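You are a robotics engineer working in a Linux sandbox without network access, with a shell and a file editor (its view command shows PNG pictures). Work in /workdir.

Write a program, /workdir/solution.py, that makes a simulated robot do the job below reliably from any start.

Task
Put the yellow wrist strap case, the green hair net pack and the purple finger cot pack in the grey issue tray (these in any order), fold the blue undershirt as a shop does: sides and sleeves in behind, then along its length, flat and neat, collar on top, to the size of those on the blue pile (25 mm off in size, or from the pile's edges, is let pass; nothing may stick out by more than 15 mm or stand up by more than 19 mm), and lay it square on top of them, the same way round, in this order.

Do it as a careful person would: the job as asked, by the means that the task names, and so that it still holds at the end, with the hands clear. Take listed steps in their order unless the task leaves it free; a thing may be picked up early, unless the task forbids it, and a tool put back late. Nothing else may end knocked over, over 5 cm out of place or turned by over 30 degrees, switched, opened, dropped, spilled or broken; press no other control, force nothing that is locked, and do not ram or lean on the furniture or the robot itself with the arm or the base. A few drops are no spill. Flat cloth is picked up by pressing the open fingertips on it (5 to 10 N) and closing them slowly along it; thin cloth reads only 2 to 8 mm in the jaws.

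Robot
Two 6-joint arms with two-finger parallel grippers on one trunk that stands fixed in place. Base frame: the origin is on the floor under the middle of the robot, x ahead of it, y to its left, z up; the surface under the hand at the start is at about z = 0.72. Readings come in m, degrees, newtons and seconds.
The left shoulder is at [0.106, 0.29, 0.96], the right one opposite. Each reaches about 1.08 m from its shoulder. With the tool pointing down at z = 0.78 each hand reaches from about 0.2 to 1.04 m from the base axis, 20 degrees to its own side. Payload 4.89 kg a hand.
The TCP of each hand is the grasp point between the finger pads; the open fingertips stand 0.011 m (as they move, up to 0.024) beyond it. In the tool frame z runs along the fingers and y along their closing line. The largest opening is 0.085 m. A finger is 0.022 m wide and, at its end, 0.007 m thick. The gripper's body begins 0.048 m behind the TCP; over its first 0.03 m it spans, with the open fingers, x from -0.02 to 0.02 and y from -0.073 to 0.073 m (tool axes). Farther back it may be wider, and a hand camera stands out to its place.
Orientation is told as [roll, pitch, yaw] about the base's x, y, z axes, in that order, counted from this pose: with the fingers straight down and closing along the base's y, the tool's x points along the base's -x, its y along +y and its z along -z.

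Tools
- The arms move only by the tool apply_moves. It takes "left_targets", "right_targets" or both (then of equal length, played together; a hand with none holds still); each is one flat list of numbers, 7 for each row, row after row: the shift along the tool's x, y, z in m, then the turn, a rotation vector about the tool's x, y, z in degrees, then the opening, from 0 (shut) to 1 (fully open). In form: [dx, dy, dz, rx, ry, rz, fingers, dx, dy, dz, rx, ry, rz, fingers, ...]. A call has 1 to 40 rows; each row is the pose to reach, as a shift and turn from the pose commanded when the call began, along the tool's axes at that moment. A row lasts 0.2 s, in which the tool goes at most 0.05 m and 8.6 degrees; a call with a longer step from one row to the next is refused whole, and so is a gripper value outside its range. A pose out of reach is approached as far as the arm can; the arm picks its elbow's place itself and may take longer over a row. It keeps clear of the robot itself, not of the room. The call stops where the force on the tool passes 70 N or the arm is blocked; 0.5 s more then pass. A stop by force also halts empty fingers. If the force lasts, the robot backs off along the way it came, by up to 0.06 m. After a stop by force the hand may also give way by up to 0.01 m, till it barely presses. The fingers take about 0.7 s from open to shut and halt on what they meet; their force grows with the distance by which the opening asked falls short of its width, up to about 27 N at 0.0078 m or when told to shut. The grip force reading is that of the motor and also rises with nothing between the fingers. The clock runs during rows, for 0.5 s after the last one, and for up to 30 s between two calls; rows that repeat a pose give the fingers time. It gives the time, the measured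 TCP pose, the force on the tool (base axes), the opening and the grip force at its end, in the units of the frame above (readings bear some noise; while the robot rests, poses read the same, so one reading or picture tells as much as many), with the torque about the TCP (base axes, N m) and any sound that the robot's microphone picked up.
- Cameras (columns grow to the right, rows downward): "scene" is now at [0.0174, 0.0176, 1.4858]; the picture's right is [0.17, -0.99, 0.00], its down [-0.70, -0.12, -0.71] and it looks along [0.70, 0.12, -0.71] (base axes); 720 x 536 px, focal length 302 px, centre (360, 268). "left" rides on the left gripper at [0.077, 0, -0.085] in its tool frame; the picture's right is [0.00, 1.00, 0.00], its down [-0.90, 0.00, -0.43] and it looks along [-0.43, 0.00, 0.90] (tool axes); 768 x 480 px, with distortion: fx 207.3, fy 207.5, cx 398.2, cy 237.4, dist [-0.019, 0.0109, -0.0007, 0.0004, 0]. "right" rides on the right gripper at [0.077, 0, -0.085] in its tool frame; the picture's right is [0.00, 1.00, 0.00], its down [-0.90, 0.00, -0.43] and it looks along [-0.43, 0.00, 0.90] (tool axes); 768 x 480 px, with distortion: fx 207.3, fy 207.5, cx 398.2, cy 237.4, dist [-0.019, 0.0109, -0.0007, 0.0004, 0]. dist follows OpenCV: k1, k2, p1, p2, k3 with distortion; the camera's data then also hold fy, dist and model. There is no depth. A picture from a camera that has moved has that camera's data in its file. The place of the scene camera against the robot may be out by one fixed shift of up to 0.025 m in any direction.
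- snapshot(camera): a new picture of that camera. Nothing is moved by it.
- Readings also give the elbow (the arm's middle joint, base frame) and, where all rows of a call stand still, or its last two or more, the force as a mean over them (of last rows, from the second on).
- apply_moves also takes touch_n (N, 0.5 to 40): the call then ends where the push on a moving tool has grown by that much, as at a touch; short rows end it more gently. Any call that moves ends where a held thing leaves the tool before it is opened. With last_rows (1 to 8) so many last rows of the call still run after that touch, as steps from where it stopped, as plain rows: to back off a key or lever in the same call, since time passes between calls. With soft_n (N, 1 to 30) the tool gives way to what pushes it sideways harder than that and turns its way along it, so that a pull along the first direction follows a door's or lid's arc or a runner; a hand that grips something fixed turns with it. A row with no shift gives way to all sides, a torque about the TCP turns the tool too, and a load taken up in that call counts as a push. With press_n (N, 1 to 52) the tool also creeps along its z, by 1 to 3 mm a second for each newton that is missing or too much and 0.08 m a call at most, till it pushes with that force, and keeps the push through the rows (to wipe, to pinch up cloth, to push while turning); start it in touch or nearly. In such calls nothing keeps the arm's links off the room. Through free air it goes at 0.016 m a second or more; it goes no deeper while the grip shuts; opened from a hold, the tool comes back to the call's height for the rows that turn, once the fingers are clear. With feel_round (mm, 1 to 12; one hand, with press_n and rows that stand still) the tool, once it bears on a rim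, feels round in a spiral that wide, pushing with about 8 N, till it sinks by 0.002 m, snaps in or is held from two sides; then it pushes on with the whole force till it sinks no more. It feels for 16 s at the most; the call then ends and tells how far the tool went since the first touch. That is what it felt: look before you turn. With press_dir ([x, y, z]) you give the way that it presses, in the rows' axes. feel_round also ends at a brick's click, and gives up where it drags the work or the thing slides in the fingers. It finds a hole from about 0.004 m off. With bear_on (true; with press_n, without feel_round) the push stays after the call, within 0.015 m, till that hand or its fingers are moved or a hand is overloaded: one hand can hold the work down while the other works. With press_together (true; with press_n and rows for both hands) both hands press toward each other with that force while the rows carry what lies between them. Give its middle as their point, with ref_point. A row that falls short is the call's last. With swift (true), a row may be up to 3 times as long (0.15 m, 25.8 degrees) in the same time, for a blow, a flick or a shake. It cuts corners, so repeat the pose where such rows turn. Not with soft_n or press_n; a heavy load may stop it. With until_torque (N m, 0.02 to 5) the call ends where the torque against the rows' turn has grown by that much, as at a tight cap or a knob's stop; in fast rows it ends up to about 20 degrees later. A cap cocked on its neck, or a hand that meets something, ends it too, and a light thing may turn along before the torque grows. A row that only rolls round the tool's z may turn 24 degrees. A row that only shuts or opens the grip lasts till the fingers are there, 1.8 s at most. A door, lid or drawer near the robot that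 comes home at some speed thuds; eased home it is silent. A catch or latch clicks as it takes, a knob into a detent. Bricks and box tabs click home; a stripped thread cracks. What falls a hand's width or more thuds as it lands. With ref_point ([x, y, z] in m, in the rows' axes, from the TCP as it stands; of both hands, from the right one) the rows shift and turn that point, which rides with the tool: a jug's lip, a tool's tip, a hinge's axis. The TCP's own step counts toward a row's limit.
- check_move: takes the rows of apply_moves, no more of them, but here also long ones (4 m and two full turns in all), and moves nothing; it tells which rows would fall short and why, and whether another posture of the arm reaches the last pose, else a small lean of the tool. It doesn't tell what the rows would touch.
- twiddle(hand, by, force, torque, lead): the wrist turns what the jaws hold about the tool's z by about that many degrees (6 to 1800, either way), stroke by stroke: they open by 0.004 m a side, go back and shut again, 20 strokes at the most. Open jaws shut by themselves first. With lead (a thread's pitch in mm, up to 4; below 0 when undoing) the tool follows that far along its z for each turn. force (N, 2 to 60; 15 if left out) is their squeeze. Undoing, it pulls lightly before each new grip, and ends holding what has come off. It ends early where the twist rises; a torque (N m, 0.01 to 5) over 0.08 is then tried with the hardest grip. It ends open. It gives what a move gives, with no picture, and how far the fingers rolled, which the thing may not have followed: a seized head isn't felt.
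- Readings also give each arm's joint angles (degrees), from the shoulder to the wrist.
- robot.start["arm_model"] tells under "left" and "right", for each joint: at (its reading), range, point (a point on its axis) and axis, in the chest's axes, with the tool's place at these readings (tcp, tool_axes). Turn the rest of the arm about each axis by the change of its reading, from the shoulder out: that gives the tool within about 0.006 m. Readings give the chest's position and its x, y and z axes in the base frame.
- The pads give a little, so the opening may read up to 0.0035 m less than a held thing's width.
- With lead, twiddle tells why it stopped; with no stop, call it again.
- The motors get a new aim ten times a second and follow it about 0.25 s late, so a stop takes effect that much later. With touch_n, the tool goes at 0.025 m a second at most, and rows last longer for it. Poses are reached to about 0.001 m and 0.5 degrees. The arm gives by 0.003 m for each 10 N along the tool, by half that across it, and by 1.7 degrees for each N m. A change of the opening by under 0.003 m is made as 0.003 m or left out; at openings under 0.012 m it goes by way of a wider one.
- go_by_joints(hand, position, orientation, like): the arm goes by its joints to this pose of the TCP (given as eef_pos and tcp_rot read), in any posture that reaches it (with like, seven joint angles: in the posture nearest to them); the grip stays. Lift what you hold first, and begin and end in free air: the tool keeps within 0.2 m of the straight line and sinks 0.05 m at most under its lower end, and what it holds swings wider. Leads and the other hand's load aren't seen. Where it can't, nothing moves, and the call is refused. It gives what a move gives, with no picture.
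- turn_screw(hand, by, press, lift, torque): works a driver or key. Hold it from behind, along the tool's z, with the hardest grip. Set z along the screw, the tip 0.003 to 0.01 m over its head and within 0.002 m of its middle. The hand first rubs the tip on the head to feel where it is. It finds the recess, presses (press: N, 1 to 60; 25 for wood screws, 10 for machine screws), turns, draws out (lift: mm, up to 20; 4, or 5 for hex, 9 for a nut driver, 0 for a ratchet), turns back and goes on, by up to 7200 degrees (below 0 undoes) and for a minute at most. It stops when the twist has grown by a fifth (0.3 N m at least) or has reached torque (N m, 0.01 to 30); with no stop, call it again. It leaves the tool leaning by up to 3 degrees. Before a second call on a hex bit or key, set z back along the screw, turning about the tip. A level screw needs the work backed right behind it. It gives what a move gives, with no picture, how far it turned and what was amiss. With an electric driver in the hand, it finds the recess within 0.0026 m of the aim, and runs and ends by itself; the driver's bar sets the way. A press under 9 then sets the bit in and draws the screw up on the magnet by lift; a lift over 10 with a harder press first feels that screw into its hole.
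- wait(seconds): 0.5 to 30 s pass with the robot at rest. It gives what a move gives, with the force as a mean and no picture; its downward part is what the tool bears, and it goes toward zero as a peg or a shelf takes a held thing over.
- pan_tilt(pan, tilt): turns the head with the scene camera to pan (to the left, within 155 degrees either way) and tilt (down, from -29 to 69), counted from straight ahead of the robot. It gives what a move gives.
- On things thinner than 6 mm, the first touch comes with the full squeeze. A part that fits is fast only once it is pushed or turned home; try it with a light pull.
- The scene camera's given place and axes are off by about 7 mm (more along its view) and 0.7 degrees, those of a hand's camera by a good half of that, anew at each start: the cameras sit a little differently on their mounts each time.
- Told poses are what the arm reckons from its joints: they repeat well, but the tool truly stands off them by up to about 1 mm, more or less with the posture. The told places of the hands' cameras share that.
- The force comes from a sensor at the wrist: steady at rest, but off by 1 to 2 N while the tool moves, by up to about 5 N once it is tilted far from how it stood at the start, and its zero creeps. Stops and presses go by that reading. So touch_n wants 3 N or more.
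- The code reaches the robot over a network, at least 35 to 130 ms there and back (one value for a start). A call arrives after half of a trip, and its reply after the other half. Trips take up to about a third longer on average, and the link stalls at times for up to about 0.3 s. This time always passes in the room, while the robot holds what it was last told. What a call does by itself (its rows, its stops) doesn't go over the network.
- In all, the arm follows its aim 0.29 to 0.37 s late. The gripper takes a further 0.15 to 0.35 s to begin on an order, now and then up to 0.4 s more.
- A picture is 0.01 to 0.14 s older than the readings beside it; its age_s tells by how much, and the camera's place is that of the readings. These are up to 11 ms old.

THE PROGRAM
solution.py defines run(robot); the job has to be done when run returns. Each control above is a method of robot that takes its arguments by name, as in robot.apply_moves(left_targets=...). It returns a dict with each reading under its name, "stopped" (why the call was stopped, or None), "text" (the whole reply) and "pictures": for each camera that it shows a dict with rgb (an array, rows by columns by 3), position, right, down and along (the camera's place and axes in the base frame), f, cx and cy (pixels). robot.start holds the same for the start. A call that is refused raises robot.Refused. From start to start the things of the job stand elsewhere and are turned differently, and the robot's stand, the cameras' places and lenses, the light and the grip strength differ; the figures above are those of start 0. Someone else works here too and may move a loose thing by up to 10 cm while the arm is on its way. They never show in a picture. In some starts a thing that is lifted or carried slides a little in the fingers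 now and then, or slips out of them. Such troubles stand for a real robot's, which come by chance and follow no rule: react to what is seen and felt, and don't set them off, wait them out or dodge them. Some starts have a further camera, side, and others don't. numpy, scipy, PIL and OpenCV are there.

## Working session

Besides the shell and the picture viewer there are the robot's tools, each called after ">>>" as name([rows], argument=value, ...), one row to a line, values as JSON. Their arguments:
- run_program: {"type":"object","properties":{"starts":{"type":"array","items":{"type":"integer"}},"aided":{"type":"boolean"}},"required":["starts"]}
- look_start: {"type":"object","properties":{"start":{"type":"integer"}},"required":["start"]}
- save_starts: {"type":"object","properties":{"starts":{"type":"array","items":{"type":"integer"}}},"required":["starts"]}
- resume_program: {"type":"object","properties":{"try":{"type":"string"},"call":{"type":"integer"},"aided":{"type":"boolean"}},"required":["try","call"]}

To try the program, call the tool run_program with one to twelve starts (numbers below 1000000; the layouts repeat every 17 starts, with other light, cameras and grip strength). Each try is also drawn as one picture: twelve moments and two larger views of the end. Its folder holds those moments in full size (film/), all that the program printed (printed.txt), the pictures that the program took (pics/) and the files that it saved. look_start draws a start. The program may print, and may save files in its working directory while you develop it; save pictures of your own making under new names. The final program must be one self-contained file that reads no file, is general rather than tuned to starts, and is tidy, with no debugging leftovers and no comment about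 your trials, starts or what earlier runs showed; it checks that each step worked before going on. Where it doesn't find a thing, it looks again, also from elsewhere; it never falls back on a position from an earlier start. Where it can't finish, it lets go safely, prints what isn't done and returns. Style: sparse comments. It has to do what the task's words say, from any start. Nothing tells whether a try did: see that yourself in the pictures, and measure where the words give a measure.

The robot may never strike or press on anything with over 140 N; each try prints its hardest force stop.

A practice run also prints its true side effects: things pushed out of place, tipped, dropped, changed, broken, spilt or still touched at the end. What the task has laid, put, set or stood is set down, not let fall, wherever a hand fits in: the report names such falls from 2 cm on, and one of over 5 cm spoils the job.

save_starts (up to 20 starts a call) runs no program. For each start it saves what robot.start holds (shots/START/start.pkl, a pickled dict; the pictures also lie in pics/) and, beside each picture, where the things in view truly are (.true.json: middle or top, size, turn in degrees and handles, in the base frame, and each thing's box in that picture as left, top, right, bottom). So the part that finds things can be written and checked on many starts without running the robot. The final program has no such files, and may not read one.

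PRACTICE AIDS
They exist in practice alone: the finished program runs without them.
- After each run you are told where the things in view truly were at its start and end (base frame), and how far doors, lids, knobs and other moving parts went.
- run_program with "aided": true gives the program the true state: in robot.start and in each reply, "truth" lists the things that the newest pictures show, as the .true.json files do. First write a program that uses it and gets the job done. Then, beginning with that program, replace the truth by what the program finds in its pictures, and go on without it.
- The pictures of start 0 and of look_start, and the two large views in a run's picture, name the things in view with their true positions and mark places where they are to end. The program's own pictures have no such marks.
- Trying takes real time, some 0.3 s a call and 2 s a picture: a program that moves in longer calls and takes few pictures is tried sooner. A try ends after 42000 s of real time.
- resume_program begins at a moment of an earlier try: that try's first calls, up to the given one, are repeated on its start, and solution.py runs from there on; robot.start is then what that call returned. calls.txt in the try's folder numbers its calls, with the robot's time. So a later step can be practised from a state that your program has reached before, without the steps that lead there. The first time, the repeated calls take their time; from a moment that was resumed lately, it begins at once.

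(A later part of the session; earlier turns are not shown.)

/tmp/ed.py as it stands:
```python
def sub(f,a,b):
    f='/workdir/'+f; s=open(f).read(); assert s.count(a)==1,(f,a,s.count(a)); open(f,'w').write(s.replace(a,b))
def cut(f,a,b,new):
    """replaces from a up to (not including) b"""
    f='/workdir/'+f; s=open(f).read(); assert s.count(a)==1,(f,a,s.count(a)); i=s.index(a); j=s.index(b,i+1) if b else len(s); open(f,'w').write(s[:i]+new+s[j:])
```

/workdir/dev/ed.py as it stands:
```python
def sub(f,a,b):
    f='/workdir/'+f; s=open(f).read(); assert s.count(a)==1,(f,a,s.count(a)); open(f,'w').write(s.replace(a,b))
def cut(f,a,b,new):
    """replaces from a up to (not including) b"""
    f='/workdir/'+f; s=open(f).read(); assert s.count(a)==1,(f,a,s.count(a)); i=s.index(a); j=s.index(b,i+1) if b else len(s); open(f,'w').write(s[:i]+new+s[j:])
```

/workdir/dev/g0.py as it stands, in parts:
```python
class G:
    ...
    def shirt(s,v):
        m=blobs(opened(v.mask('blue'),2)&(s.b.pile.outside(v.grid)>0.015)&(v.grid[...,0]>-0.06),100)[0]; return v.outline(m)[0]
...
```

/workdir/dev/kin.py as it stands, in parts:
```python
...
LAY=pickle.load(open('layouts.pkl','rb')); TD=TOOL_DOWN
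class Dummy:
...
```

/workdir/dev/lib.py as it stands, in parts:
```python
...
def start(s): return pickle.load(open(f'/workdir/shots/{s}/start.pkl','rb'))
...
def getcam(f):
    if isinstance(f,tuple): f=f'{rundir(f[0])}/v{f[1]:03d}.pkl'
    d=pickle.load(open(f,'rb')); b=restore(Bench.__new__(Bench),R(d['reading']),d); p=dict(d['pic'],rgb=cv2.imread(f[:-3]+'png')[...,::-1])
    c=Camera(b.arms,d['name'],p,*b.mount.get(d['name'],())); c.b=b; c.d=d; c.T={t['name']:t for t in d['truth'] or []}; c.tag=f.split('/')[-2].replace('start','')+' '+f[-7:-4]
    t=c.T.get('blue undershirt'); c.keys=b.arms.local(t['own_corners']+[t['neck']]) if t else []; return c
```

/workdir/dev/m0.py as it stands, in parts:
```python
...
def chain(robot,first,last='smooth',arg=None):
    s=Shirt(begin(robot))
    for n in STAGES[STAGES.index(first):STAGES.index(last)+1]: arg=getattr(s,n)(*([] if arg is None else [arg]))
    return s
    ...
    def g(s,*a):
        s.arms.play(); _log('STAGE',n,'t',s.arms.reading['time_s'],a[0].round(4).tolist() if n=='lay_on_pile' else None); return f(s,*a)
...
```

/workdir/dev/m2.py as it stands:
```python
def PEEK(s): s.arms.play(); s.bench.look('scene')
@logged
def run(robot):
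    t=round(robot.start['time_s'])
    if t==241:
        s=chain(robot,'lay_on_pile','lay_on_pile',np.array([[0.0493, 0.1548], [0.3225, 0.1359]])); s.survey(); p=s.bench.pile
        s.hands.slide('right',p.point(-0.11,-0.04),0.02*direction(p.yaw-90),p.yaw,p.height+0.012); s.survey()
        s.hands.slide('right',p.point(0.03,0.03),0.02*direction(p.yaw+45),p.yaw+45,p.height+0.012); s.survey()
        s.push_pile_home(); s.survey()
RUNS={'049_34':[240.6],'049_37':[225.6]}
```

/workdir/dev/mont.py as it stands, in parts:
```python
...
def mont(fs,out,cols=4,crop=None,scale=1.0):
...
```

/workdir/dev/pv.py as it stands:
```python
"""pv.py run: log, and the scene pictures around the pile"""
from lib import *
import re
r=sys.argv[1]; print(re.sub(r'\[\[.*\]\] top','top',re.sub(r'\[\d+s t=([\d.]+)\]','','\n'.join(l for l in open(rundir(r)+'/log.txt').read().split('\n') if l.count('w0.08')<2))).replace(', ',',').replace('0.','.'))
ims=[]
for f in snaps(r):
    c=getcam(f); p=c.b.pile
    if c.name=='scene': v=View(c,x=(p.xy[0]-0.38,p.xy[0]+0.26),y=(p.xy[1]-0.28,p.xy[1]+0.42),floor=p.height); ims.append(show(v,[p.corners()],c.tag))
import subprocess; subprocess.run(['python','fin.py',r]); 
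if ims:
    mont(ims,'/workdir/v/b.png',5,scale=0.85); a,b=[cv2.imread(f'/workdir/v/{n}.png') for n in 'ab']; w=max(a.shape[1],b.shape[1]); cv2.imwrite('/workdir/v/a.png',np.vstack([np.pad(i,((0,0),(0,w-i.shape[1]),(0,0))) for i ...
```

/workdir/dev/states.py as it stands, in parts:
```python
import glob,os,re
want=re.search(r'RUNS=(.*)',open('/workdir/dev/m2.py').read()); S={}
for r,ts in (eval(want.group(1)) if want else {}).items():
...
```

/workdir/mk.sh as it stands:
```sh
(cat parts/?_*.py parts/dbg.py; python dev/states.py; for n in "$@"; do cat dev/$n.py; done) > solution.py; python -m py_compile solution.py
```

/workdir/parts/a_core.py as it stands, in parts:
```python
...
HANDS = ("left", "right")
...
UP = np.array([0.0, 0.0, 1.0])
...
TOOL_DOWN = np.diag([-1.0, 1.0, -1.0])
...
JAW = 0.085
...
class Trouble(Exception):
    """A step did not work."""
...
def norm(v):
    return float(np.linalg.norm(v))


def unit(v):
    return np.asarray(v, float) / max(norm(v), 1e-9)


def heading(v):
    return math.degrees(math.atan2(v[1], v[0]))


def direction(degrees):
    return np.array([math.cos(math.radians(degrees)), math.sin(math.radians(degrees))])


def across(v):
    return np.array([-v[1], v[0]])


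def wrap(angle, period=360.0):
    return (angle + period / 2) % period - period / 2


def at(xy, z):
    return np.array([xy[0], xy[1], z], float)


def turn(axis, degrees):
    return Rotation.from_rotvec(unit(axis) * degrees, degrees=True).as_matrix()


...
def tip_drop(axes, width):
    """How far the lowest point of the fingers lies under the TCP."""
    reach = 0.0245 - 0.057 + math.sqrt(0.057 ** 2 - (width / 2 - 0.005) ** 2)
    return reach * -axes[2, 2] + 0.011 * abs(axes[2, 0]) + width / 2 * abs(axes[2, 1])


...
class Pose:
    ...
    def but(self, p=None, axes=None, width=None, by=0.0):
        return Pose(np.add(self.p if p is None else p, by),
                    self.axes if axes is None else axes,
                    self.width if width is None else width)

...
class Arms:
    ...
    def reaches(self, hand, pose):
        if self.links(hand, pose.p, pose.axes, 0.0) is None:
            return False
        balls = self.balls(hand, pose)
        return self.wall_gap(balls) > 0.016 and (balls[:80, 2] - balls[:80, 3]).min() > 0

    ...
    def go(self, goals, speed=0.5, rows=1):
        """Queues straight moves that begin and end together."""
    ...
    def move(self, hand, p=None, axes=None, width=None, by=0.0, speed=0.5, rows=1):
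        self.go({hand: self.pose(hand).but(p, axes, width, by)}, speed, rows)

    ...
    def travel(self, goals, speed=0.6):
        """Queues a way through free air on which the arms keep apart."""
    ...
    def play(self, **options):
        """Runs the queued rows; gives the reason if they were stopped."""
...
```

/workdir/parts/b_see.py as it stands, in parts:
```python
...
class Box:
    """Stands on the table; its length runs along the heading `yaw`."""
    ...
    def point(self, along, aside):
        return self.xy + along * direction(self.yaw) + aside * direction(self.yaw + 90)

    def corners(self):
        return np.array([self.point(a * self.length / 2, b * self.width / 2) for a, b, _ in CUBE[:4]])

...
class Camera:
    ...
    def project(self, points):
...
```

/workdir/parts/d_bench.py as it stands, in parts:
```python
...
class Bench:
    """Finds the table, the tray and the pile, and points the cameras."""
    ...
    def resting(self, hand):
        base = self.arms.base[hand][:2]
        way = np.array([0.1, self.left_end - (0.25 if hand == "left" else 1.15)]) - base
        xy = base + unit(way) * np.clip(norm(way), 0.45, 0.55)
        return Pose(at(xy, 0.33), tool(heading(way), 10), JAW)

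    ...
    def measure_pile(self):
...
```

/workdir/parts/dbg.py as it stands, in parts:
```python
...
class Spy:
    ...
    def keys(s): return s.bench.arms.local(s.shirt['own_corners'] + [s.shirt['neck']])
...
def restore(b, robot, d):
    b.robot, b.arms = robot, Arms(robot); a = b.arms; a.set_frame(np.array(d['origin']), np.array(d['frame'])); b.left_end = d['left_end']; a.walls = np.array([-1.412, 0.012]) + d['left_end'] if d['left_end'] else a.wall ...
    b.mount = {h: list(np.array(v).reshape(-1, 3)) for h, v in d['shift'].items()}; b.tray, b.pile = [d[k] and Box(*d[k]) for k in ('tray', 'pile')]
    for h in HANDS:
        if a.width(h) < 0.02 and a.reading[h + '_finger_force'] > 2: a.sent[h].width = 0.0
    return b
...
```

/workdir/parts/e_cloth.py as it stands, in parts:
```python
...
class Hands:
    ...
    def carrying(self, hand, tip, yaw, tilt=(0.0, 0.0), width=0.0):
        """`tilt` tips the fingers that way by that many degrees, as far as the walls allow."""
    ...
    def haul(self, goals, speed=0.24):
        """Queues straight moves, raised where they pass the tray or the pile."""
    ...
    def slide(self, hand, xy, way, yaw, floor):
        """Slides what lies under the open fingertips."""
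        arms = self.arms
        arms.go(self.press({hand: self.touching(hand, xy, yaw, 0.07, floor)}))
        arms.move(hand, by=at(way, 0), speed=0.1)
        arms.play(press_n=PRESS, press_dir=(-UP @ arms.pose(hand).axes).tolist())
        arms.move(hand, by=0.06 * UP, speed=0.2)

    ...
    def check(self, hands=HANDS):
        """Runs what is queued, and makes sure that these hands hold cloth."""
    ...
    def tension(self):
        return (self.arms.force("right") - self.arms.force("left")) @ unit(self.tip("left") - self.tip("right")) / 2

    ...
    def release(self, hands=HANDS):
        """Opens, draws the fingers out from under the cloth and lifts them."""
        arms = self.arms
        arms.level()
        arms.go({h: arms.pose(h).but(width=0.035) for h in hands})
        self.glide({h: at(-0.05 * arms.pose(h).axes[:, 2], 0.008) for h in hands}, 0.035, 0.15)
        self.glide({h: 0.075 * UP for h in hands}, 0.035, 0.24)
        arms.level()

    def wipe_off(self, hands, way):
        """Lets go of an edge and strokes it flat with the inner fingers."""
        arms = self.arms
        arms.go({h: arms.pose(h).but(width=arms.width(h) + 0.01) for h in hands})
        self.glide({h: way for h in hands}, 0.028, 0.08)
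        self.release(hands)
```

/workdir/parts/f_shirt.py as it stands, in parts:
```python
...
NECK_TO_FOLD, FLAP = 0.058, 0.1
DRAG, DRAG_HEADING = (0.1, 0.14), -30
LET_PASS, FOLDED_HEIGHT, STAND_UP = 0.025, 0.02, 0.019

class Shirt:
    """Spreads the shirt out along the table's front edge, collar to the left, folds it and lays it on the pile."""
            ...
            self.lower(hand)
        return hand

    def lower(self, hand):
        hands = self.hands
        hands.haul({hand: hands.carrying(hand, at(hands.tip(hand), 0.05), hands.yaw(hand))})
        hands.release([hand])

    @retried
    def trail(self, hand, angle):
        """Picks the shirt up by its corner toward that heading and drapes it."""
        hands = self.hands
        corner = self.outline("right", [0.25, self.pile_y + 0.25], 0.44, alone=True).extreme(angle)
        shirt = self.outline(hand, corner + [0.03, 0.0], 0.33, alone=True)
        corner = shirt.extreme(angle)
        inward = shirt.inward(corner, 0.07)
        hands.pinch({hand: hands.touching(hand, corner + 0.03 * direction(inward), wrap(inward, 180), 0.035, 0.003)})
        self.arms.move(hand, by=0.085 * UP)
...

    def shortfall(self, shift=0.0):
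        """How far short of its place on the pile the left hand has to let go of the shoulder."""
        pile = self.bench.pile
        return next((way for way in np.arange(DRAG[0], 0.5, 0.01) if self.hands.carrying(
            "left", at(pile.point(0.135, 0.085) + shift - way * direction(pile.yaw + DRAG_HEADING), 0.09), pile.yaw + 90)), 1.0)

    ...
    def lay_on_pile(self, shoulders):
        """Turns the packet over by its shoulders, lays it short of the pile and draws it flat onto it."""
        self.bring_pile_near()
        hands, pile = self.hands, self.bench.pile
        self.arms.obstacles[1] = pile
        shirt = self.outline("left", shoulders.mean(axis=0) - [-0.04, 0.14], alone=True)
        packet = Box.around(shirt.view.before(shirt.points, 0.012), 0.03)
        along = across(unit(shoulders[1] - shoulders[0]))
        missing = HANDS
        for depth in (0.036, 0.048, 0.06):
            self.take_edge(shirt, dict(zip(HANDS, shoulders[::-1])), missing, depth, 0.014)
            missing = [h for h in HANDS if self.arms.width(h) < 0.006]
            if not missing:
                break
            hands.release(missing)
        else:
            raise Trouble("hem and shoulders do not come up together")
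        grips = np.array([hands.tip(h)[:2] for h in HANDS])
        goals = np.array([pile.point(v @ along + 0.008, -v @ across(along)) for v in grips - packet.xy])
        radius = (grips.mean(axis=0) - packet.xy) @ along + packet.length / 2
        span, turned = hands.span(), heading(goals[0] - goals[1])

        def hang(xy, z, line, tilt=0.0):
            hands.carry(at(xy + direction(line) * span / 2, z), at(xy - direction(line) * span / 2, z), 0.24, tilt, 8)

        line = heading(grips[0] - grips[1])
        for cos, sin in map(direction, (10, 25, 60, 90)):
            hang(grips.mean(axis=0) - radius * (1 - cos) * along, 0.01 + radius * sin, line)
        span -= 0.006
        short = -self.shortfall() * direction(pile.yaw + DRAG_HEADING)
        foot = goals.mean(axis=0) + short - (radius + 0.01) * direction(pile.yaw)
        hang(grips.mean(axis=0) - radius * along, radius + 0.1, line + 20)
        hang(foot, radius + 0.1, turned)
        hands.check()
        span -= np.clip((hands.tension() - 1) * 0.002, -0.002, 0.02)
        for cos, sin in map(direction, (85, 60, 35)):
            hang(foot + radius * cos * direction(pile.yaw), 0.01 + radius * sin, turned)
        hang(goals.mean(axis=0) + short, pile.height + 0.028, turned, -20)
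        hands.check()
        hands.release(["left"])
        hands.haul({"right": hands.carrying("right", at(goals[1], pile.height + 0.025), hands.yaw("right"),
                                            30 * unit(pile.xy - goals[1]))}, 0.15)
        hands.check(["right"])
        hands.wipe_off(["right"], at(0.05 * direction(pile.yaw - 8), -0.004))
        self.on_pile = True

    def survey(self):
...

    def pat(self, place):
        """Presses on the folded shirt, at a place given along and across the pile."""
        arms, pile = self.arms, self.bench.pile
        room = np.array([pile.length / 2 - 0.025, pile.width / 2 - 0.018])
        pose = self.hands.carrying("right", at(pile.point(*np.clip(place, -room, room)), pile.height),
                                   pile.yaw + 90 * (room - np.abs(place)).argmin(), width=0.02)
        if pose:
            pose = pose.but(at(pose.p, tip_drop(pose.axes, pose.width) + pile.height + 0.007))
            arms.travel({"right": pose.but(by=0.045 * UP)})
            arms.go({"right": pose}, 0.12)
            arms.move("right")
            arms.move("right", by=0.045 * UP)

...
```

```bash
cd /workdir/dev && python pv.py 059_34 | cut -c1-200
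```

```text
059_34 5 out near,right / far,left [[-3.0, 8.0], [-18.0, 2.0]] 1.1s
059_34 8 out near,right / far,left [[-7.0, 10.0], [-17.0, 3.0]] 1.0s
059_34 11 out near,right / far,left [[-10.0, 11.0], [-20.0, -0.0]] 1.0s
059_34 14 out near,right / far,left [[34.0, 1.0], [-63.0, -22.0]] 1.0s
STAGE lay_on_pile t 24.6 [[.0493,.1548],[.3225,.1359]]
#1  10 |l [.074,.175,.122] F[.1,-.6,-2.0] w.0353 |r [.329,-.503,.075] F[.2,.3,.8] w.0699 
#2  1 |r [.328,-.503,.074] F[.1,-.1,1.8] w.0699 
#3  1 |r [.328,-.503,.073] F[-.3,.0,4.0] w.0703 
#4  1 |r [.329,-.503,.072] F[-.6,.0,5.0] w.0703 
#5  1 |r [.328,-.503,.072] F[-.8,.5,6.0] w.0703 
#6  9 press_n=8.0 |r [.171,-.503,.071] F[6.1,.1,7.3] w.0711 
  snap v001 right top .766 P.178,-.503,-108 P.192,-.505,-107 P.187,-.495,-109
  snap v002 left top .766 P.178,-.503,-108 P.192,-.505,-107 P.187,-.495,-109
#9  19 |l [.301,.12,.029] F[-.1,.7,4.5] w.0106 |r [.065,.15,.091] F[1.3,2.0,.0] w.0612 
#10  17 |l [.299,.104,.038] F[.1,-.8,5.2] w.0106 |r [.066,.136,.028] F[1.8,3.9,11.1] w.0076 
#11  27 |l [-.047,-.247,.398] F[.3,-1.4,-1.0] w.0103 |r [-.115,-.447,.393] F[-.9,2.2,.6] w.0061 
#12  11 |l [.214,-.332,.104] F[-.9,-1.4,-.1] w.0099 |r [.165,-.538,.104] F[-1.7,1.2,.5] w.0061 
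#13  10 |l [.198,-.304,.187] F[.7,-.8,-1.5] w.0353 |r [.237,-.641,.102] F[.1,2.7,.3] w.0061 
  snap v003 right top .826 P.204,-.540,-104 P.216,-.543,-103 P.211,-.533,-106
  snap v004 right top .826 P.204,-.540,-104 P.216,-.543,-103 P.211,-.533,-106
  snap v005 right top .826 P.204,-.540,-104 P.216,-.543,-103 P.211,-.533,-106
SURVEY 5
#17  9 |l [.049,.33,.33] F[1.0,-.5,.4] w.0851 |r [.049,-.506,.083] F[-.4,.6,7.2] w.0714 
#18  3 press_n=8.0 |r [.044,-.524,.082] F[.3,3.9,5.3] w.0726 
  snap v006 right top .827 P.204,-.540,-104 P.216,-.543,-103 P.211,-.533,-106
  snap v007 right top .827 P.204,-.540,-104 P.216,-.543,-103 P.211,-.533,-106
  snap v008 right top .827 P.204,-.540,-104 P.216,-.543,-103 P.211,-.533,-106
SURVEY 8
#22  7 |l [.049,.329,.33] F[.3,-.3,.0] w.0851 |r [.205,-.484,.084] F[-.4,-.5,2.0] w.0703 
#23  1 |r [.205,-.484,.084] F[-.1,-.6,3.5] w.0707 
#24  1 |r [.205,-.484,.083] F[-.3,-.3,5.3] w.0707 
#25  3 press_n=8.0 |r [.222,-.475,.081] F[-4.8,-1.1,6.4] w.0714 
  snap v009 right top .82 P.204,-.540,-104 P.216,-.543,-103 P.211,-.533,-106
  snap v010 right top .82 P.204,-.540,-104 P.216,-.543,-103 P.211,-.533,-106
  snap v011 right top .82 P.204,-.540,-104 P.216,-.543,-103 P.211,-.533,-106
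SURVEY 11
  snap v012 right top .818 P.318,-.548,-106 P.330,-.549,-105 P.322,-.539,-108
  snap v013 right top .818 P.318,-.548,-106 P.330,-.549,-105 P.322,-.539,-108
  snap v014 right top .818 P.318,-.548,-106 P.330,-.549,-105 P.322,-.539,-108
SURVEY 14
```

```bash
cd /workdir/dev && cat > /tmp/e.py <<'EOF'
from ed import *
sub('parts/f_shirt.py','''DRAG, DRAG_HEADING = (0.1, 0.14), -30
''','''TRAIL, LAST_PULL = 0.08, 0.03
''')
cut('parts/f_shirt.py','''    def shortfall(self''','''    @retried
    def lay_on_pile''','''    def way_near(self):
        """The shift that brings the pile within the left hand's reach, yet leaves room for the folded shirt."""
        pile, room = self.bench.pile, self.bench.left_end - 0.8 - self.pile_y
        ways = itertools.product(np.arange(0, min(0.105 - pile.xy[0], -0.005), -0.01), np.arange(0, 0.2, 0.01))
        for way in sorted(ways, key=lambda way: norm(way) + 5 * max(way[1], room)):
            if self.hands.carrying("left", at(pile.point(0.105, 0.1) + way, 0.09), pile.yaw + 90):
                return np.array(way)
        raise Trouble("the left hand does not reach the pile")

    def bring_pile_near(self):
        bench = self.bench
        for _ in range(3):
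            bench.measure_pile()
            pile = self.arms.obstacles[1] = bench.pile
            way = self.way_near()
            if not way.any():
                return
            way += 0.008 * unit(way)
            self.hands.slide("right", pile.xy, way, pile.yaw, pile.height)
            pile.xy = pile.xy + way
        raise Trouble("the pile does not follow the hand")

    def push_pile_home(self):
        """Pushes on the lowest shirt's near and left side, with the open fingertips."""
        arms, pile = self.arms, self.bench.pile
        for yaw, size in ((pile.yaw, pile.length), (pile.yaw - 90, pile.width)):
            way = direction(yaw)
            distance = (self.pile_home - pile.xy) @ way
            if distance > 0.012:
                poses = [Pose(at(pile.xy - (size / 2 + 0.035) * way, 0.009) - tip_drop(TOOL_DOWN, JAW) * axes[:, 2], axes, JAW)
                         for axes in (tool(yaw, lean) for lean in (30, 20, 10))]
                pose = next((pose for pose in poses if arms.reaches("right", pose)), poses[-1])
                arms.travel({"left": self.bench.resting("left"), "right": pose.but(by=0.14 * UP)})
                arms.go({"right": pose}, 0.24)
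                arms.move("right", by=at((distance + 0.028) * way, 0), speed=0.12)
                arms.move("right", by=at(-0.02 * way, 0))
                arms.move("right", by=0.14 * UP)
                arms.play()
                pile.xy = pile.xy + distance * way

''')
sub('parts/f_shirt.py','''        self.arms.obstacles[1] = pile
        shirt''','''        shirt''')
sub('parts/f_shirt.py','''        span, turned = hands.span(), heading(goals[0] - goals[1])
''','''        goals[0] -= 0.012 * direction(pile.yaw)
        span, turned = hands.span(), heading(goals[0] - goals[1])
''')
cut('parts/f_shirt.py','''        short = -self.shortfall()''','''        hands.check(["right"])
        hands.wipe_off(["right"]''','''        end = goals.mean(axis=0) - LAST_PULL * direction(pile.yaw - 30)
        hang(grips.mean(axis=0) - radius * along, radius + 0.1, line + 20)
        hang(end - (radius + 0.04) * direction(pile.yaw), radius + 0.1, turned)
        hands.check()
        span -= np.clip((hands.tension() - 1) * 0.002, -0.002, 0.02)
        for angle, trail in ((95, 0.06), (60, TRAIL), (30, TRAIL), (15, TRAIL / 2)):
            cos, sin = (radius - trail) * direction(angle)
            hang(end + (cos - radius) * direction(pile.yaw), pile.height + 0.01 + sin, turned)
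            PEEK(self)
        hang(end, pile.height + 0.032, turned, -20)
        hands.check()
        PEEK(self)
        hands.release(["left"])
        PEEK(self)
        hands.haul({"right": hands.carrying("right", at(goals[1], pile.height + 0.03), hands.yaw("right"),
                                            30 * unit(pile.xy - goals[1]))}, 0.15)
''')
sub('parts/e_cloth.py','''        arms.go({h: arms.pose(h).but(width=0.035) for h in hands})
''','''        arms.go({h: arms.pose(h).but(width=0.035, by=0.012 * abs(arms.pose(h).axes[2, 1]) * UP) for h in hands})
''')
cut('dev/m2.py',"    if t==241:","RUNS=","""    if t==241:
        s=chain(robot,'lay_on_pile','lay_on_pile',np.array([[0.0493, 0.1548], [0.3225, 0.1359]])); s.survey()
""")
EOF
python /tmp/e.py; cat > near.py <<'EOF'
from kin import *
for s in range(17):
    d=LAY[s]; b=restore(Bench.__new__(Bench),Dummy(start(s)),d); a=b.arms; b.measure_pile=lambda:None; S=Shirt(b); p0=b.pile.xy.copy(); a.travel({h:b.resting(h) for h in HANDS}); a.play()
    t=time.time(); y=max(b.left_end-0.45,S.pile_y+0.36)
    try: S.bring_pile_near(); print(s,p0.round(2),round(b.pile.yaw),'way',(b.pile.xy-p0).round(2),'gap %.2f'%(y-0.31-b.pile.corners()[:,1].max()),'%.1fs'%(time.time()-t),end=' '); S.push_pile_home(); a.play(); print(a.pose('right').axes[:,2].round(2))
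    except Trouble as e: print(s,p0.round(2),e)
EOF
python near.py; python kin.py '[0,1,3,7,12]' fold_length; cd ..; sh mk.sh m0 m2
```

```text
0 [ 0.32 -0.51] -19 way [-0.2  0.1] gap 0.04 0.9s 0 [ 0.32 -0.51] a move is out of reach or brings the arms too close together
1 [ 0.36 -0.51] -2 way [-0.12  0.13] gap 0.06 0.5s [-0.01 -0.5  -0.87]
2 [ 0.28 -0.4 ] -13 way [-0.09  0.05] gap 0.04 0.2s 2 [ 0.28 -0.4 ] a move is out of reach or brings the arms too close together
3 [ 0.31 -0.56] 0 way [-0.11  0.12] gap 0.13 0.8s [ 0.   -0.5  -0.87]
4 [ 0.3 -0.5] -3 way [-0.06  0.07] gap 0.16 0.3s [-0.03 -0.5  -0.87]
5 [ 0.29 -0.38] -5 way [0. 0.] gap 0.09 0.0s [ 0.17 -0.04 -0.98]
6 [ 0.37 -0.41] 2 way [-0.06  0.02] gap 0.11 0.1s [ 0.02 -0.5  -0.87]
7 [ 0.23 -0.46] 0 way [-0.03  0.03] gap 0.12 0.0s [ 0.   -0.5  -0.87]
8 [ 0.33 -0.45] -18 way [-0.08  0.09] gap 0.05 0.3s [-0.16 -0.48 -0.87]
9 [ 0.3  -0.46] -17 way [-0.12  0.06] gap 0.04 0.2s [-0.15 -0.48 -0.87]
10 [ 0.27 -0.56] 7 way [-0.06  0.06] gap 0.21 0.4s [ 0.06 -0.5  -0.87]
11 [ 0.28 -0.44] 17 way [0. 0.] gap 0.13 0.0s [ 0.17 -0.04 -0.98]
12 [ 0.29 -0.57] 18 way [-0.08  0.08] gap 0.13 0.3s [ 0.15 -0.48 -0.87]
13 [ 0.31 -0.57] the left hand does not reach the pile
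14 [ 0.29 -0.57] the left hand does not reach the pile
15 [ 0.25 -0.39] 12 way [0. 0.] gap 0.14 0.0s [ 0.17 -0.02 -0.98]
16 [ 0.35 -0.36] -16 way [-0.03  0.05] gap 0.05 0.1s [-0.1  -0.33 -0.94]
0 mid 0.08 t 50.9 cpu 2
1 mid 0.04 t 49.3 cpu 1
3 mid -0.02 t 49.5 cpu 2
7 mid 0.08 t 48.7 cpu 1
12 mid 0.02 t 49.5 cpu 1
```

>>> resume_program(try="049_start34", call=142, aided=true)

```text
start 34: the program ran to its end; ended at 290 s after 33 calls; force stops 0; side effects: shirt pile was pushed out of place; picture: runs/060_start34/film.png
truly, at the start (base frame, m): yellow wrist strap case middle [0.855, 0.353, 0.733], turned -100.0 degrees; tray top [1.048, 0.251, 0.724], turned -70.0 degrees; green hair net pack middle [0.752, 0.376, 0.735], turned -115.0 degrees; purple finger cot pack middle [0.655, 0.399, 0.735], turned -97.0 degrees; blue undershirt middle [0.743, -0.088, 0.759], its own corners (two of the hem, then the upper outer ends) [[0.633, -0.015, 0.722], [0.703, -0.058, 0.722], [0.714, -0.151, 0.721], [0.696, 0.049, 0.721]], the middle of its top edge [0.858, -0.127, 0.722], 14% lying open
truly, at the end (base frame, m): yellow wrist strap case middle [1.113, 0.425, 0.737], turned -177.0 degrees; tray top [1.163, 0.422, 0.724], turned -90.0 degrees; green hair net pack middle [1.207, 0.445, 0.739], turned 180.0 degrees; purple finger cot pack middle [1.209, 0.384, 0.739], turned 176.0 degrees; blue undershirt middle [0.651, -0.395, 0.793], its own corners (two of the hem, then the upper outer ends) [[0.79, -0.426, 0.787], [0.79, -0.522, 0.795], [0.651, -0.364, 0.786], [0.632, -0.43, 0.797]], the middle of its top edge [0.786, -0.424, 0.806], 28% lying open; folded blue undershirt middle [0.691, -0.416, 0.769], turned -110.0 degrees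; folded blue undershirt middle [0.698, -0.414, 0.749], turned -107.0 degrees; folded blue undershirt middle [0.693, -0.404, 0.729], turned -109.0 degrees
wall 01:35:58
```

```bash
cd /workdir/dev && python pv.py 060_34 | cut -c1-200
```

```text
060_34 12 out near,right / far,left [[-1.0, 4.0], [-10.0, 11.0]] 1.5s
STAGE lay_on_pile t 24.6 [[.0493,.1548],[.3225,.1359]]
  snap v001 right top .766 P.336,-.503,-108 P.349,-.505,-107 P.344,-.495,-109
#2  6 |l [.05,.329,.331] F[.2,-.5,.3] w.0847 |r [.329,-.502,.075] F[.5,.0,.6] w.0699 
#3  1 |r [.329,-.503,.074] F[-.4,-.1,2.6] w.0699 
#4  1 |r [.329,-.503,.073] F[-.3,-.2,4.4] w.0699 
#5  1 |r [.329,-.503,.072] F[-.5,.5,6.3] w.0703 
#6  13 press_n=8.0 |r [.124,-.411,.071] F[6.1,-2.5,8.4] w.0711 
  snap v002 right top .766 P.131,-.412,-108 P.144,-.414,-107 P.140,-.404,-109
  snap v003 left top .766 P.131,-.412,-108 P.144,-.414,-107 P.140,-.404,-109
#9  19 |l [.301,.119,.029] F[.0,1.0,4.2] w.011 |r [.065,.151,.092] F[1.2,1.4,-.3] w.0608 
#10  17 |l [.299,.104,.038] F[.3,-.7,5.1] w.0106 |r [.067,.136,.027] F[1.4,3.5,1.2] w.0087 
#11  28 |l [-.07,-.22,.395] F[.5,-2.5,-1.4] w.0103 |r [-.124,-.423,.391] F[-.1,2.9,-.1] w.0068 
#12  2 |l [-.049,-.229,.302] F[.0,-2.5,-1.0] w.0103 |r [-.103,-.429,.298] F[-.2,2.4,-.8] w.0068 
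  snap v004 scene top 1.04 P.131,-.412,-108 P.144,-.414,-107 P.140,-.404,-109
#13  3 |l [.061,-.263,.257] F[-.2,-1.8,-.9] w.0103 |r [.007,-.464,.253] F[-.4,2.4,.0] w.0068 
  snap v005 scene top .995 P.131,-.412,-108 P.144,-.414,-107 P.140,-.404,-109
#14  3 |l [.124,-.284,.187] F[-.6,-2.0,-.7] w.0103 |r [.074,-.485,.183] F[.0,2.5,-.5] w.0068 
  snap v006 scene top .923 P.131,-.412,-108 P.144,-.414,-107 P.140,-.404,-109
#15  2 |l [.177,-.3,.149] F[-.5,-1.9,-.6] w.0103 |r [.128,-.503,.147] F[-.8,1.0,-.3] w.0068 
  snap v007 scene top .884 P.135,-.414,-109 P.144,-.414,-107 P.140,-.404,-109
#16  3 |l [.22,-.314,.109] F[-.6,-1.6,.1] w.0103 |r [.183,-.519,.108] F[-1.9,1.8,.3] w.0068 
  snap v008 scene top .844 P.138,-.416,-110 P.145,-.414,-107 P.140,-.404,-109
#17  5 |l [.208,-.288,.197] F[.5,-.6,-1.1] w.0353 |r [.182,-.52,.108] F[-2.1,.3,.5] w.0068 
  snap v009 scene top .837 P.138,-.416,-110 P.145,-.414,-107 P.140,-.404,-109
#18  2 |r [.199,-.555,.105] F[-1.8,1.4,-.8] w.0065 
  snap v010 right top .826 P.138,-.416,-110 P.145,-.414,-107 P.140,-.404,-109
  snap v011 right top .826 P.138,-.416,-110 P.145,-.414,-107 P.140,-.404,-109
  snap v012 right top .826 P.138,-.416,-110 P.145,-.414,-107 P.140,-.404,-109
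SURVEY 12
```

View /workdir/v/a.png

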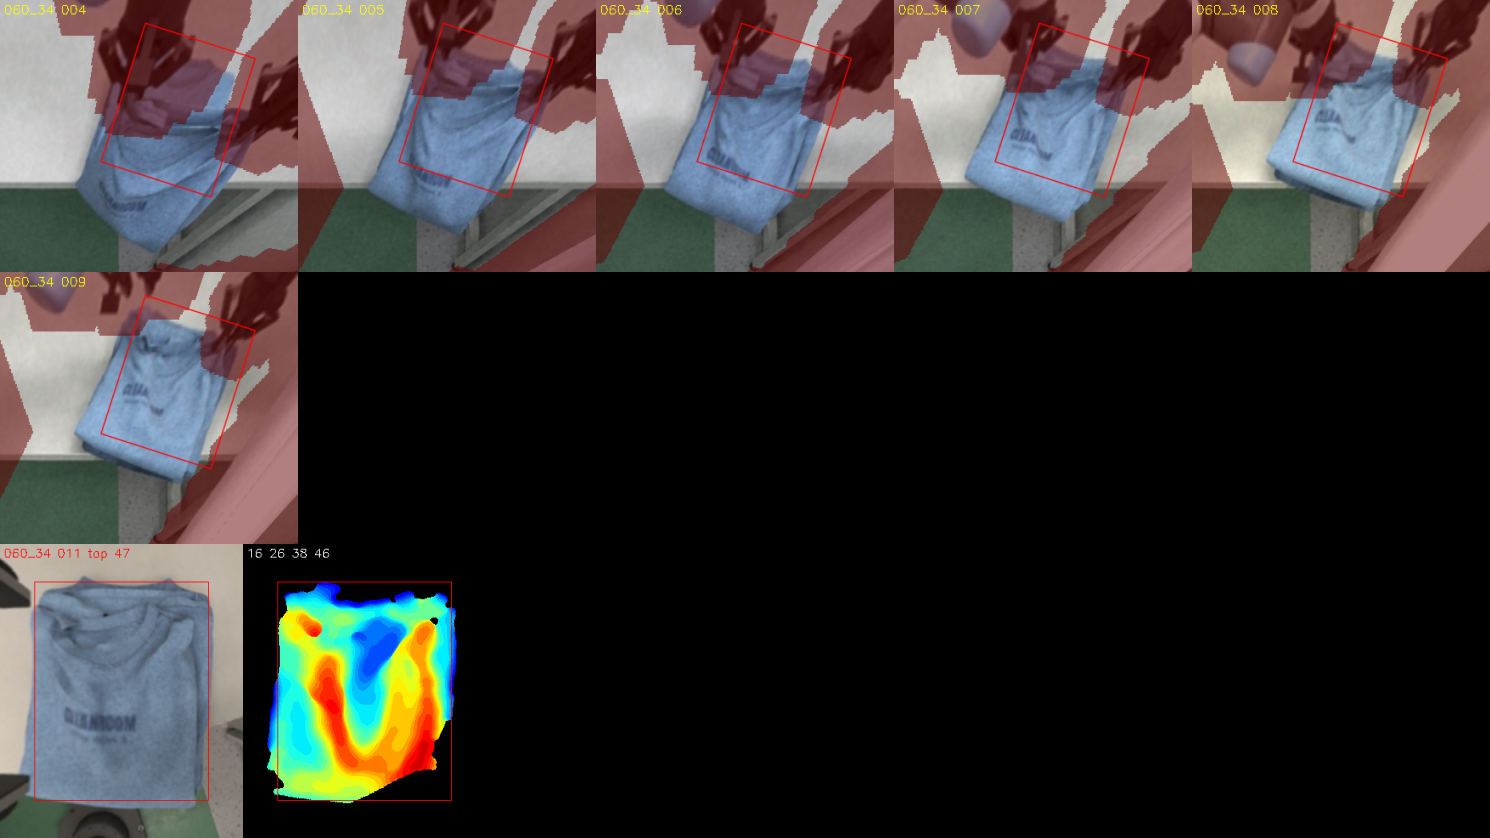

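```bash
cd /workdir/dev && python fin.py 059_34,058_34,060_34; cat pk.py
```

```text
059_34 5 out near,right / far,left [[-3.0, 8.0], [-18.0, 2.0]] 1.3s
059_34 8 out near,right / far,left [[-7.0, 10.0], [-17.0, 3.0]] 1.2s
059_34 11 out near,right / far,left [[-10.0, 11.0], [-20.0, -0.0]] 1.1s
059_34 14 out near,right / far,left [[34.0, 1.0], [-63.0, -22.0]] 1.2s
058_34 5 out near,right / far,left [[-12.0, 7.0], [3.0, 2.0]] 1.2s
060_34 12 out near,right / far,left [[-1.0, 4.0], [-10.0, 11.0]] 1.2s
"""pk.py run:snap ...: close view of the packet's collar end"""
from lib import *
ims=[]
for a in sys.argv[1:]:
    r,k=a.split(':'); c=getcam((r,int(k))); n=c.keys[4]; v=View(c,x=(n[0]-0.17,n[0]+0.17),y=(n[1]-0.16,n[1]+0.05),step=0.0007,floor=0.012); v.rgb=v.rgb*1.4; ims.append(show(v,[],c.tag))
mont(ims,'/workdir/v/a.png',5,scale=1)
```

View /workdir/v/a.png

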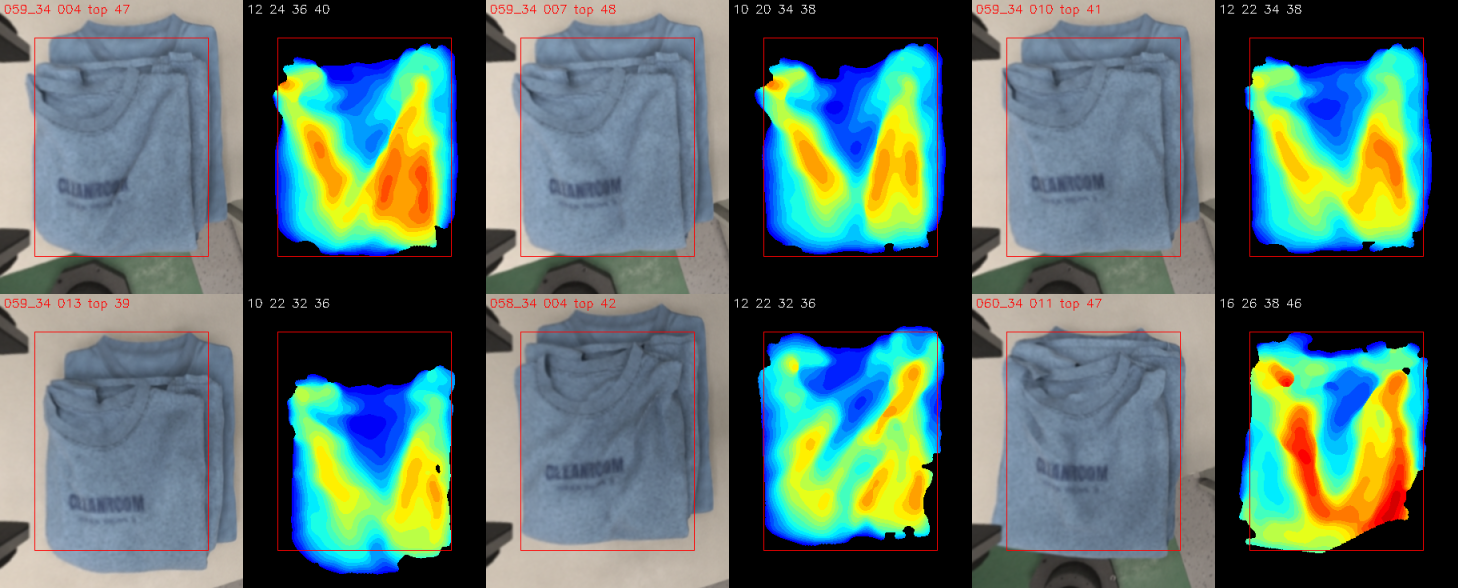

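```bash
cd /workdir/dev && cat > cu.py <<'EOF'
"""cu.py run:snap ...: close view of the collar end on the pile (or on the table with a trailing t)"""
from lib import *
ims=[]
for a in sys.argv[1:]:
    r,k=a.split(':'); c=getcam((r,int(k.rstrip('t')))); p=c.b.pile; g=np.moveaxis(np.mgrid[0.21:-0.0:-0.0007,0.17:-0.17:-0.0007],0,-1)
    if k[-1]=='t': p=Box(c.keys[4][0],c.keys[4][1]-0.15,90,0.34,0.27,0)
    im=cv2.remap(c.rgb,c.project(np.insert(p.point(g[...,:1],g[...,1:]),2,p.height+0.012,axis=2)),None,2); im=np.uint8((im/np.median(im[150:])*135).clip(0,255))[...,::-1].copy(); cv2.putText(im,c.tag,(4,16),0,0.5,(0,0,255),1); ims.append(im)
mont(ims,'/workdir/v/b.png',3,scale=1)
EOF
python cu.py 060_34:3t 060_34:10 055_34:7 049_39:43t 049_39:50 049_37:53t
```

```text
(no output)
```

View /workdir/v/b.png

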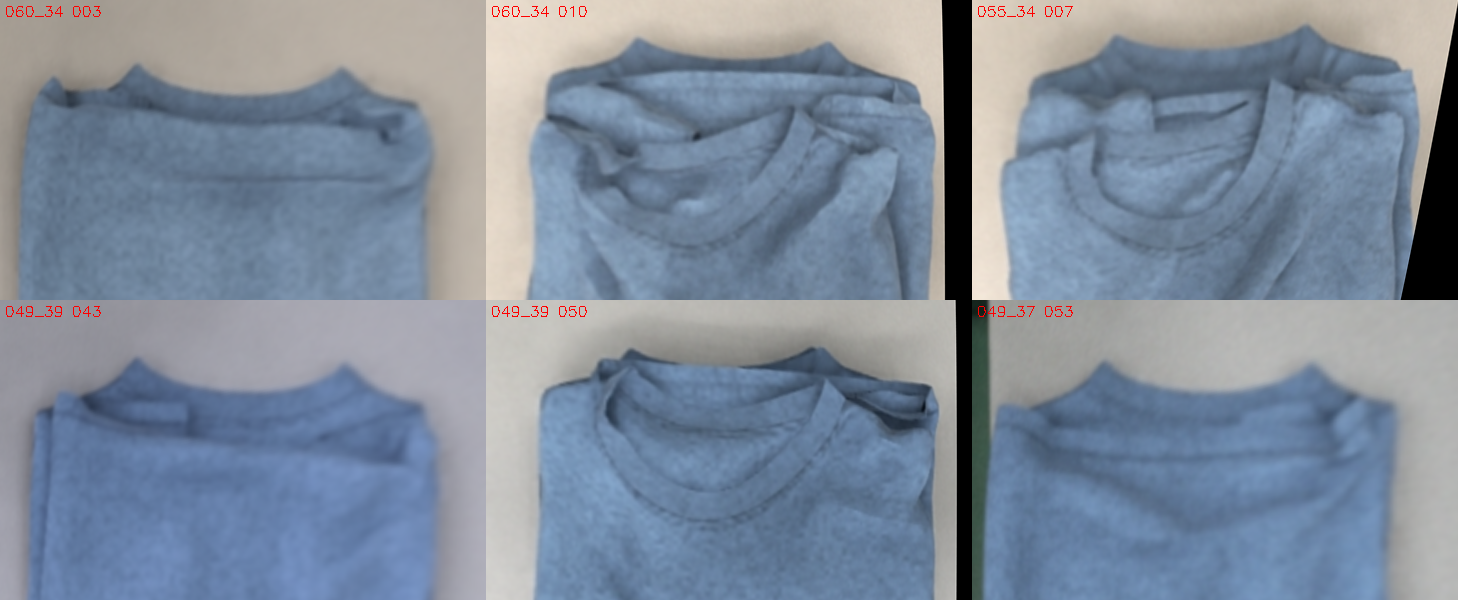

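```bash
cd /workdir/dev && cat > /tmp/e.py <<'EOF'
from ed import *
sub('parts/f_shirt.py','''                         for axes in (tool(yaw, lean) for lean in (30, 20, 10))]
''','''                         for axes in (turn(at(-across(way), 0), lean) @ tool(wrap(yaw + 45, 180) - 45) for lean in (30, 20, 10))]
''')
sub('parts/f_shirt.py',"wrap(yaw + 45, 180) - 45","wrap(yaw - 45, 180) + 45")
sub('parts/f_shirt.py','''        span -= 0.006
''','')
sub('parts/f_shirt.py',"span -= np.clip((hands.tension() - 1) * 0.002, -0.002, 0.02)","span -= np.clip((hands.tension() - 4) * 0.0015, -0.004, 0.02)")
s=open('/workdir/parts/f_shirt.py').read()
s=s.replace("            PEEK(self)\n","").replace("        PEEK(self)\n","")
open('/workdir/parts/f_shirt.py','w').write(s)
sub('parts/f_shirt.py','''    def pat(self, place):''','''    def stroke(self, start, end):
        """Strokes lightly over the folded shirt, between places given along and across the pile."""
        arms, pile = self.arms, self.bench.pile
        way = pile.point(*end) - pile.point(*start)
        poses = [self.hands.carrying("right", at(pile.point(*place), pile.height), wrap(heading(way), 180),
                                     -20 * unit(way), 0.015) for place in (start, end)]
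        if all(poses):
            start, end = (pose.but(at(pose.p, tip_drop(pose.axes, pose.width) + pile.height + 0.012)) for pose in poses)
            arms.travel({"right": start.but(by=0.05 * UP)})
            arms.go({"right": start}, 0.15)
            arms.go({"right": end}, 0.15)
            arms.move("right", by=0.05 * UP)

    def pat(self, place):''')
cut('dev/m2.py',"    if t==241:","RUNS=","""    if t==241:
        s=chain(robot,'lay_on_pile','lay_on_pile',np.array([[0.0493, 0.1548], [0.3225, 0.1359]])); s.survey()
        for k in (1,-1): s.stroke((0.02,0.04*k),(0.17,0.1*k))
        s.survey()
        for k in (1,-1): s.stroke((-0.05,0.01*k),(-0.08,0.125*k))
        s.push_pile_home(); s.survey()
""")
EOF
python /tmp/e.py; python near.py | grep -v 's \['; cd ..; sh mk.sh m0 m2
```

```text
0 [ 0.32 -0.51] -19 way [-0.2  0.1] gap 0.04 1.1s 0 [ 0.32 -0.51] a move is out of reach or brings the arms too close together
2 [ 0.28 -0.4 ] -13 way [-0.09  0.05] gap 0.04 0.2s 2 [ 0.28 -0.4 ] a move is out of reach or brings the arms too close together
13 [ 0.31 -0.57] the left hand does not reach the pile
14 [ 0.29 -0.57] the left hand does not reach the pile
```

```bash
cd /workdir/dev && grep -a gaps log.txt | tail -2 | sed 's/array//g'
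```

```text
gaps [0.06, 0.06, 0.06, 0.06, -1.0, 0.06, 0.06, 0.06, 0.06, 0.06, 0.06, 0.06, 0.06, 0.06] ('left', ([0.051, 0.333, 0.33 ]), ([ 0.17, -0.03, -0.98]), True, 15) ('right', ([ 0.393, -0.317,  0.159]), ([-0.06, -0.16, -0.98]), False, -70)
gaps [0.07, 0.07, 0.07, 0.07, 0.07, -1.0, 0.07, 0.07, 0.07, 0.07, 0.07, 0.07, 0.07, 0.07, 0.07] ('left', ([0.048, 0.379, 0.33 ]), ([ 0.17, -0.01, -0.98]), True, 15) ('right', ([ 0.327, -0.197,  0.158]), ([-0.12, -0.49, -0.87]), False, -60)
```

```bash
cd /workdir/dev && cat > /tmp/e.py <<'EOF'
from ed import *
sub('parts/f_shirt.py',"((pile.yaw, pile.length), (pile.yaw - 90, pile.width))","((pile.yaw - 90, pile.width), (pile.yaw, pile.length))")
sub('parts/f_shirt.py','''if arms.reaches("right", pose)), poses[-1])
                arms.travel({"left": self.bench.resting("left"), "right": pose.but(by=0.14 * UP)})''','''if arms.reaches("right", pose.but(by=0.14 * UP))), poses[-1])
                arms.travel({"left": self.bench.resting("left"), "right": pose.but(by=0.14 * UP)})''')
EOF
python /tmp/e.py; python near.py; grep -a gaps log.txt | tail -2 | sed 's/array//g'; cd ..; sh mk.sh m0 m2
```

```text
0 [ 0.32 -0.51] -19 way [-0.2  0.1] gap 0.04 1.0s [ 0.47 -0.17 -0.87]
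1 [ 0.36 -0.51] -2 way [-0.12  0.13] gap 0.06 0.6s [ 0.5  -0.01 -0.87]
2 [ 0.28 -0.4 ] -13 way [-0.09  0.05] gap 0.04 0.2s [ 0.49 -0.12 -0.87]
3 [ 0.31 -0.56] 0 way [-0.11  0.12] gap 0.13 0.8s [ 0.5   0.   -0.87]
4 [ 0.3 -0.5] -3 way [-0.06  0.07] gap 0.16 0.4s [ 0.5  -0.03 -0.87]
5 [ 0.29 -0.38] -5 way [0. 0.] gap 0.09 0.0s [ 0.17 -0.04 -0.98]
6 [ 0.37 -0.41] 2 way [-0.06  0.02] gap 0.11 0.1s [ 0.5   0.02 -0.87]
7 [ 0.23 -0.46] 0 way [-0.03  0.03] gap 0.12 0.0s [ 0.5   0.   -0.87]
8 [ 0.33 -0.45] -18 way [-0.08  0.09] gap 0.05 0.4s [ 0.48 -0.16 -0.87]
9 [ 0.3  -0.46] -17 way [-0.12  0.06] gap 0.04 0.3s [ 0.48 -0.15 -0.87]
10 [ 0.27 -0.56] 7 way [-0.06  0.06] gap 0.21 0.5s [ 0.5   0.06 -0.87]
11 [ 0.28 -0.44] 17 way [0. 0.] gap 0.13 0.0s [ 0.17 -0.04 -0.98]
12 [ 0.29 -0.57] 18 way [-0.08  0.08] gap 0.13 0.3s [ 0.48  0.15 -0.87]
13 [ 0.31 -0.57] the left hand does not reach the pile
14 [ 0.29 -0.57] the left hand does not reach the pile
15 [ 0.25 -0.39] 12 way [0. 0.] gap 0.14 0.0s [ 0.17 -0.02 -0.98]
16 [ 0.35 -0.36] -16 way [-0.03  0.05] gap 0.05 0.1s [ 0.48 -0.14 -0.87]
gaps [0.06, 0.06, 0.06, 0.06, -1.0, 0.06, 0.06, 0.06, 0.06, 0.06, 0.06, 0.06, 0.06, 0.06] ('left', ([0.051, 0.333, 0.33 ]), ([ 0.17, -0.03, -0.98]), True, 15) ('right', ([ 0.393, -0.317,  0.159]), ([-0.06, -0.16, -0.98]), False, -70)
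gaps [0.07, 0.07, 0.07, 0.07, 0.07, -1.0, 0.07, 0.07, 0.07, 0.07, 0.07, 0.07, 0.07, 0.07, 0.07] ('left', ([0.048, 0.379, 0.33 ]), ([ 0.17, -0.01, -0.98]), True, 15) ('right', ([ 0.327, -0.197,  0.158]), ([-0.12, -0.49, -0.87]), False, -60)
```

>>> resume_program(try="049_start34", call=142, aided=true)

```text
start 34: the program ran to its end; ended at 320 s after 37 calls; force stops 0; side effects: none; picture: runs/061_start34/film.png
truly, at the start (base frame, m): yellow wrist strap case middle [0.855, 0.353, 0.733], turned -100.0 degrees; tray top [1.048, 0.251, 0.724], turned -70.0 degrees; green hair net pack middle [0.752, 0.376, 0.735], turned -115.0 degrees; purple finger cot pack middle [0.655, 0.399, 0.735], turned -97.0 degrees; blue undershirt middle [0.743, -0.088, 0.759], its own corners (two of the hem, then the upper outer ends) [[0.633, -0.015, 0.722], [0.703, -0.058, 0.722], [0.714, -0.151, 0.721], [0.696, 0.049, 0.721]], the middle of its top edge [0.858, -0.127, 0.722], 14% lying open
truly, at the end (base frame, m): yellow wrist strap case middle [1.113, 0.425, 0.737], turned -177.0 degrees; tray top [1.163, 0.422, 0.724], turned -90.0 degrees; green hair net pack middle [1.207, 0.445, 0.739], turned 180.0 degrees; purple finger cot pack middle [1.209, 0.384, 0.739], turned 176.0 degrees; blue undershirt middle [0.948, -0.471, 0.783], its own corners (two of the hem, then the upper outer ends) [[1.091, -0.51, 0.768], [1.025, -0.65, 0.786], [0.938, -0.502, 0.785], [0.926, -0.45, 0.784]], the middle of its top edge [1.082, -0.484, 0.787], 26% lying open; folded blue undershirt middle [0.886, -0.52, 0.769], turned -109.0 degrees; folded blue undershirt middle [0.894, -0.518, 0.749], turned -106.0 degrees; folded blue undershirt middle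 [0.89, -0.509, 0.729], turned -108.0 degrees
wall 01:49:24
```

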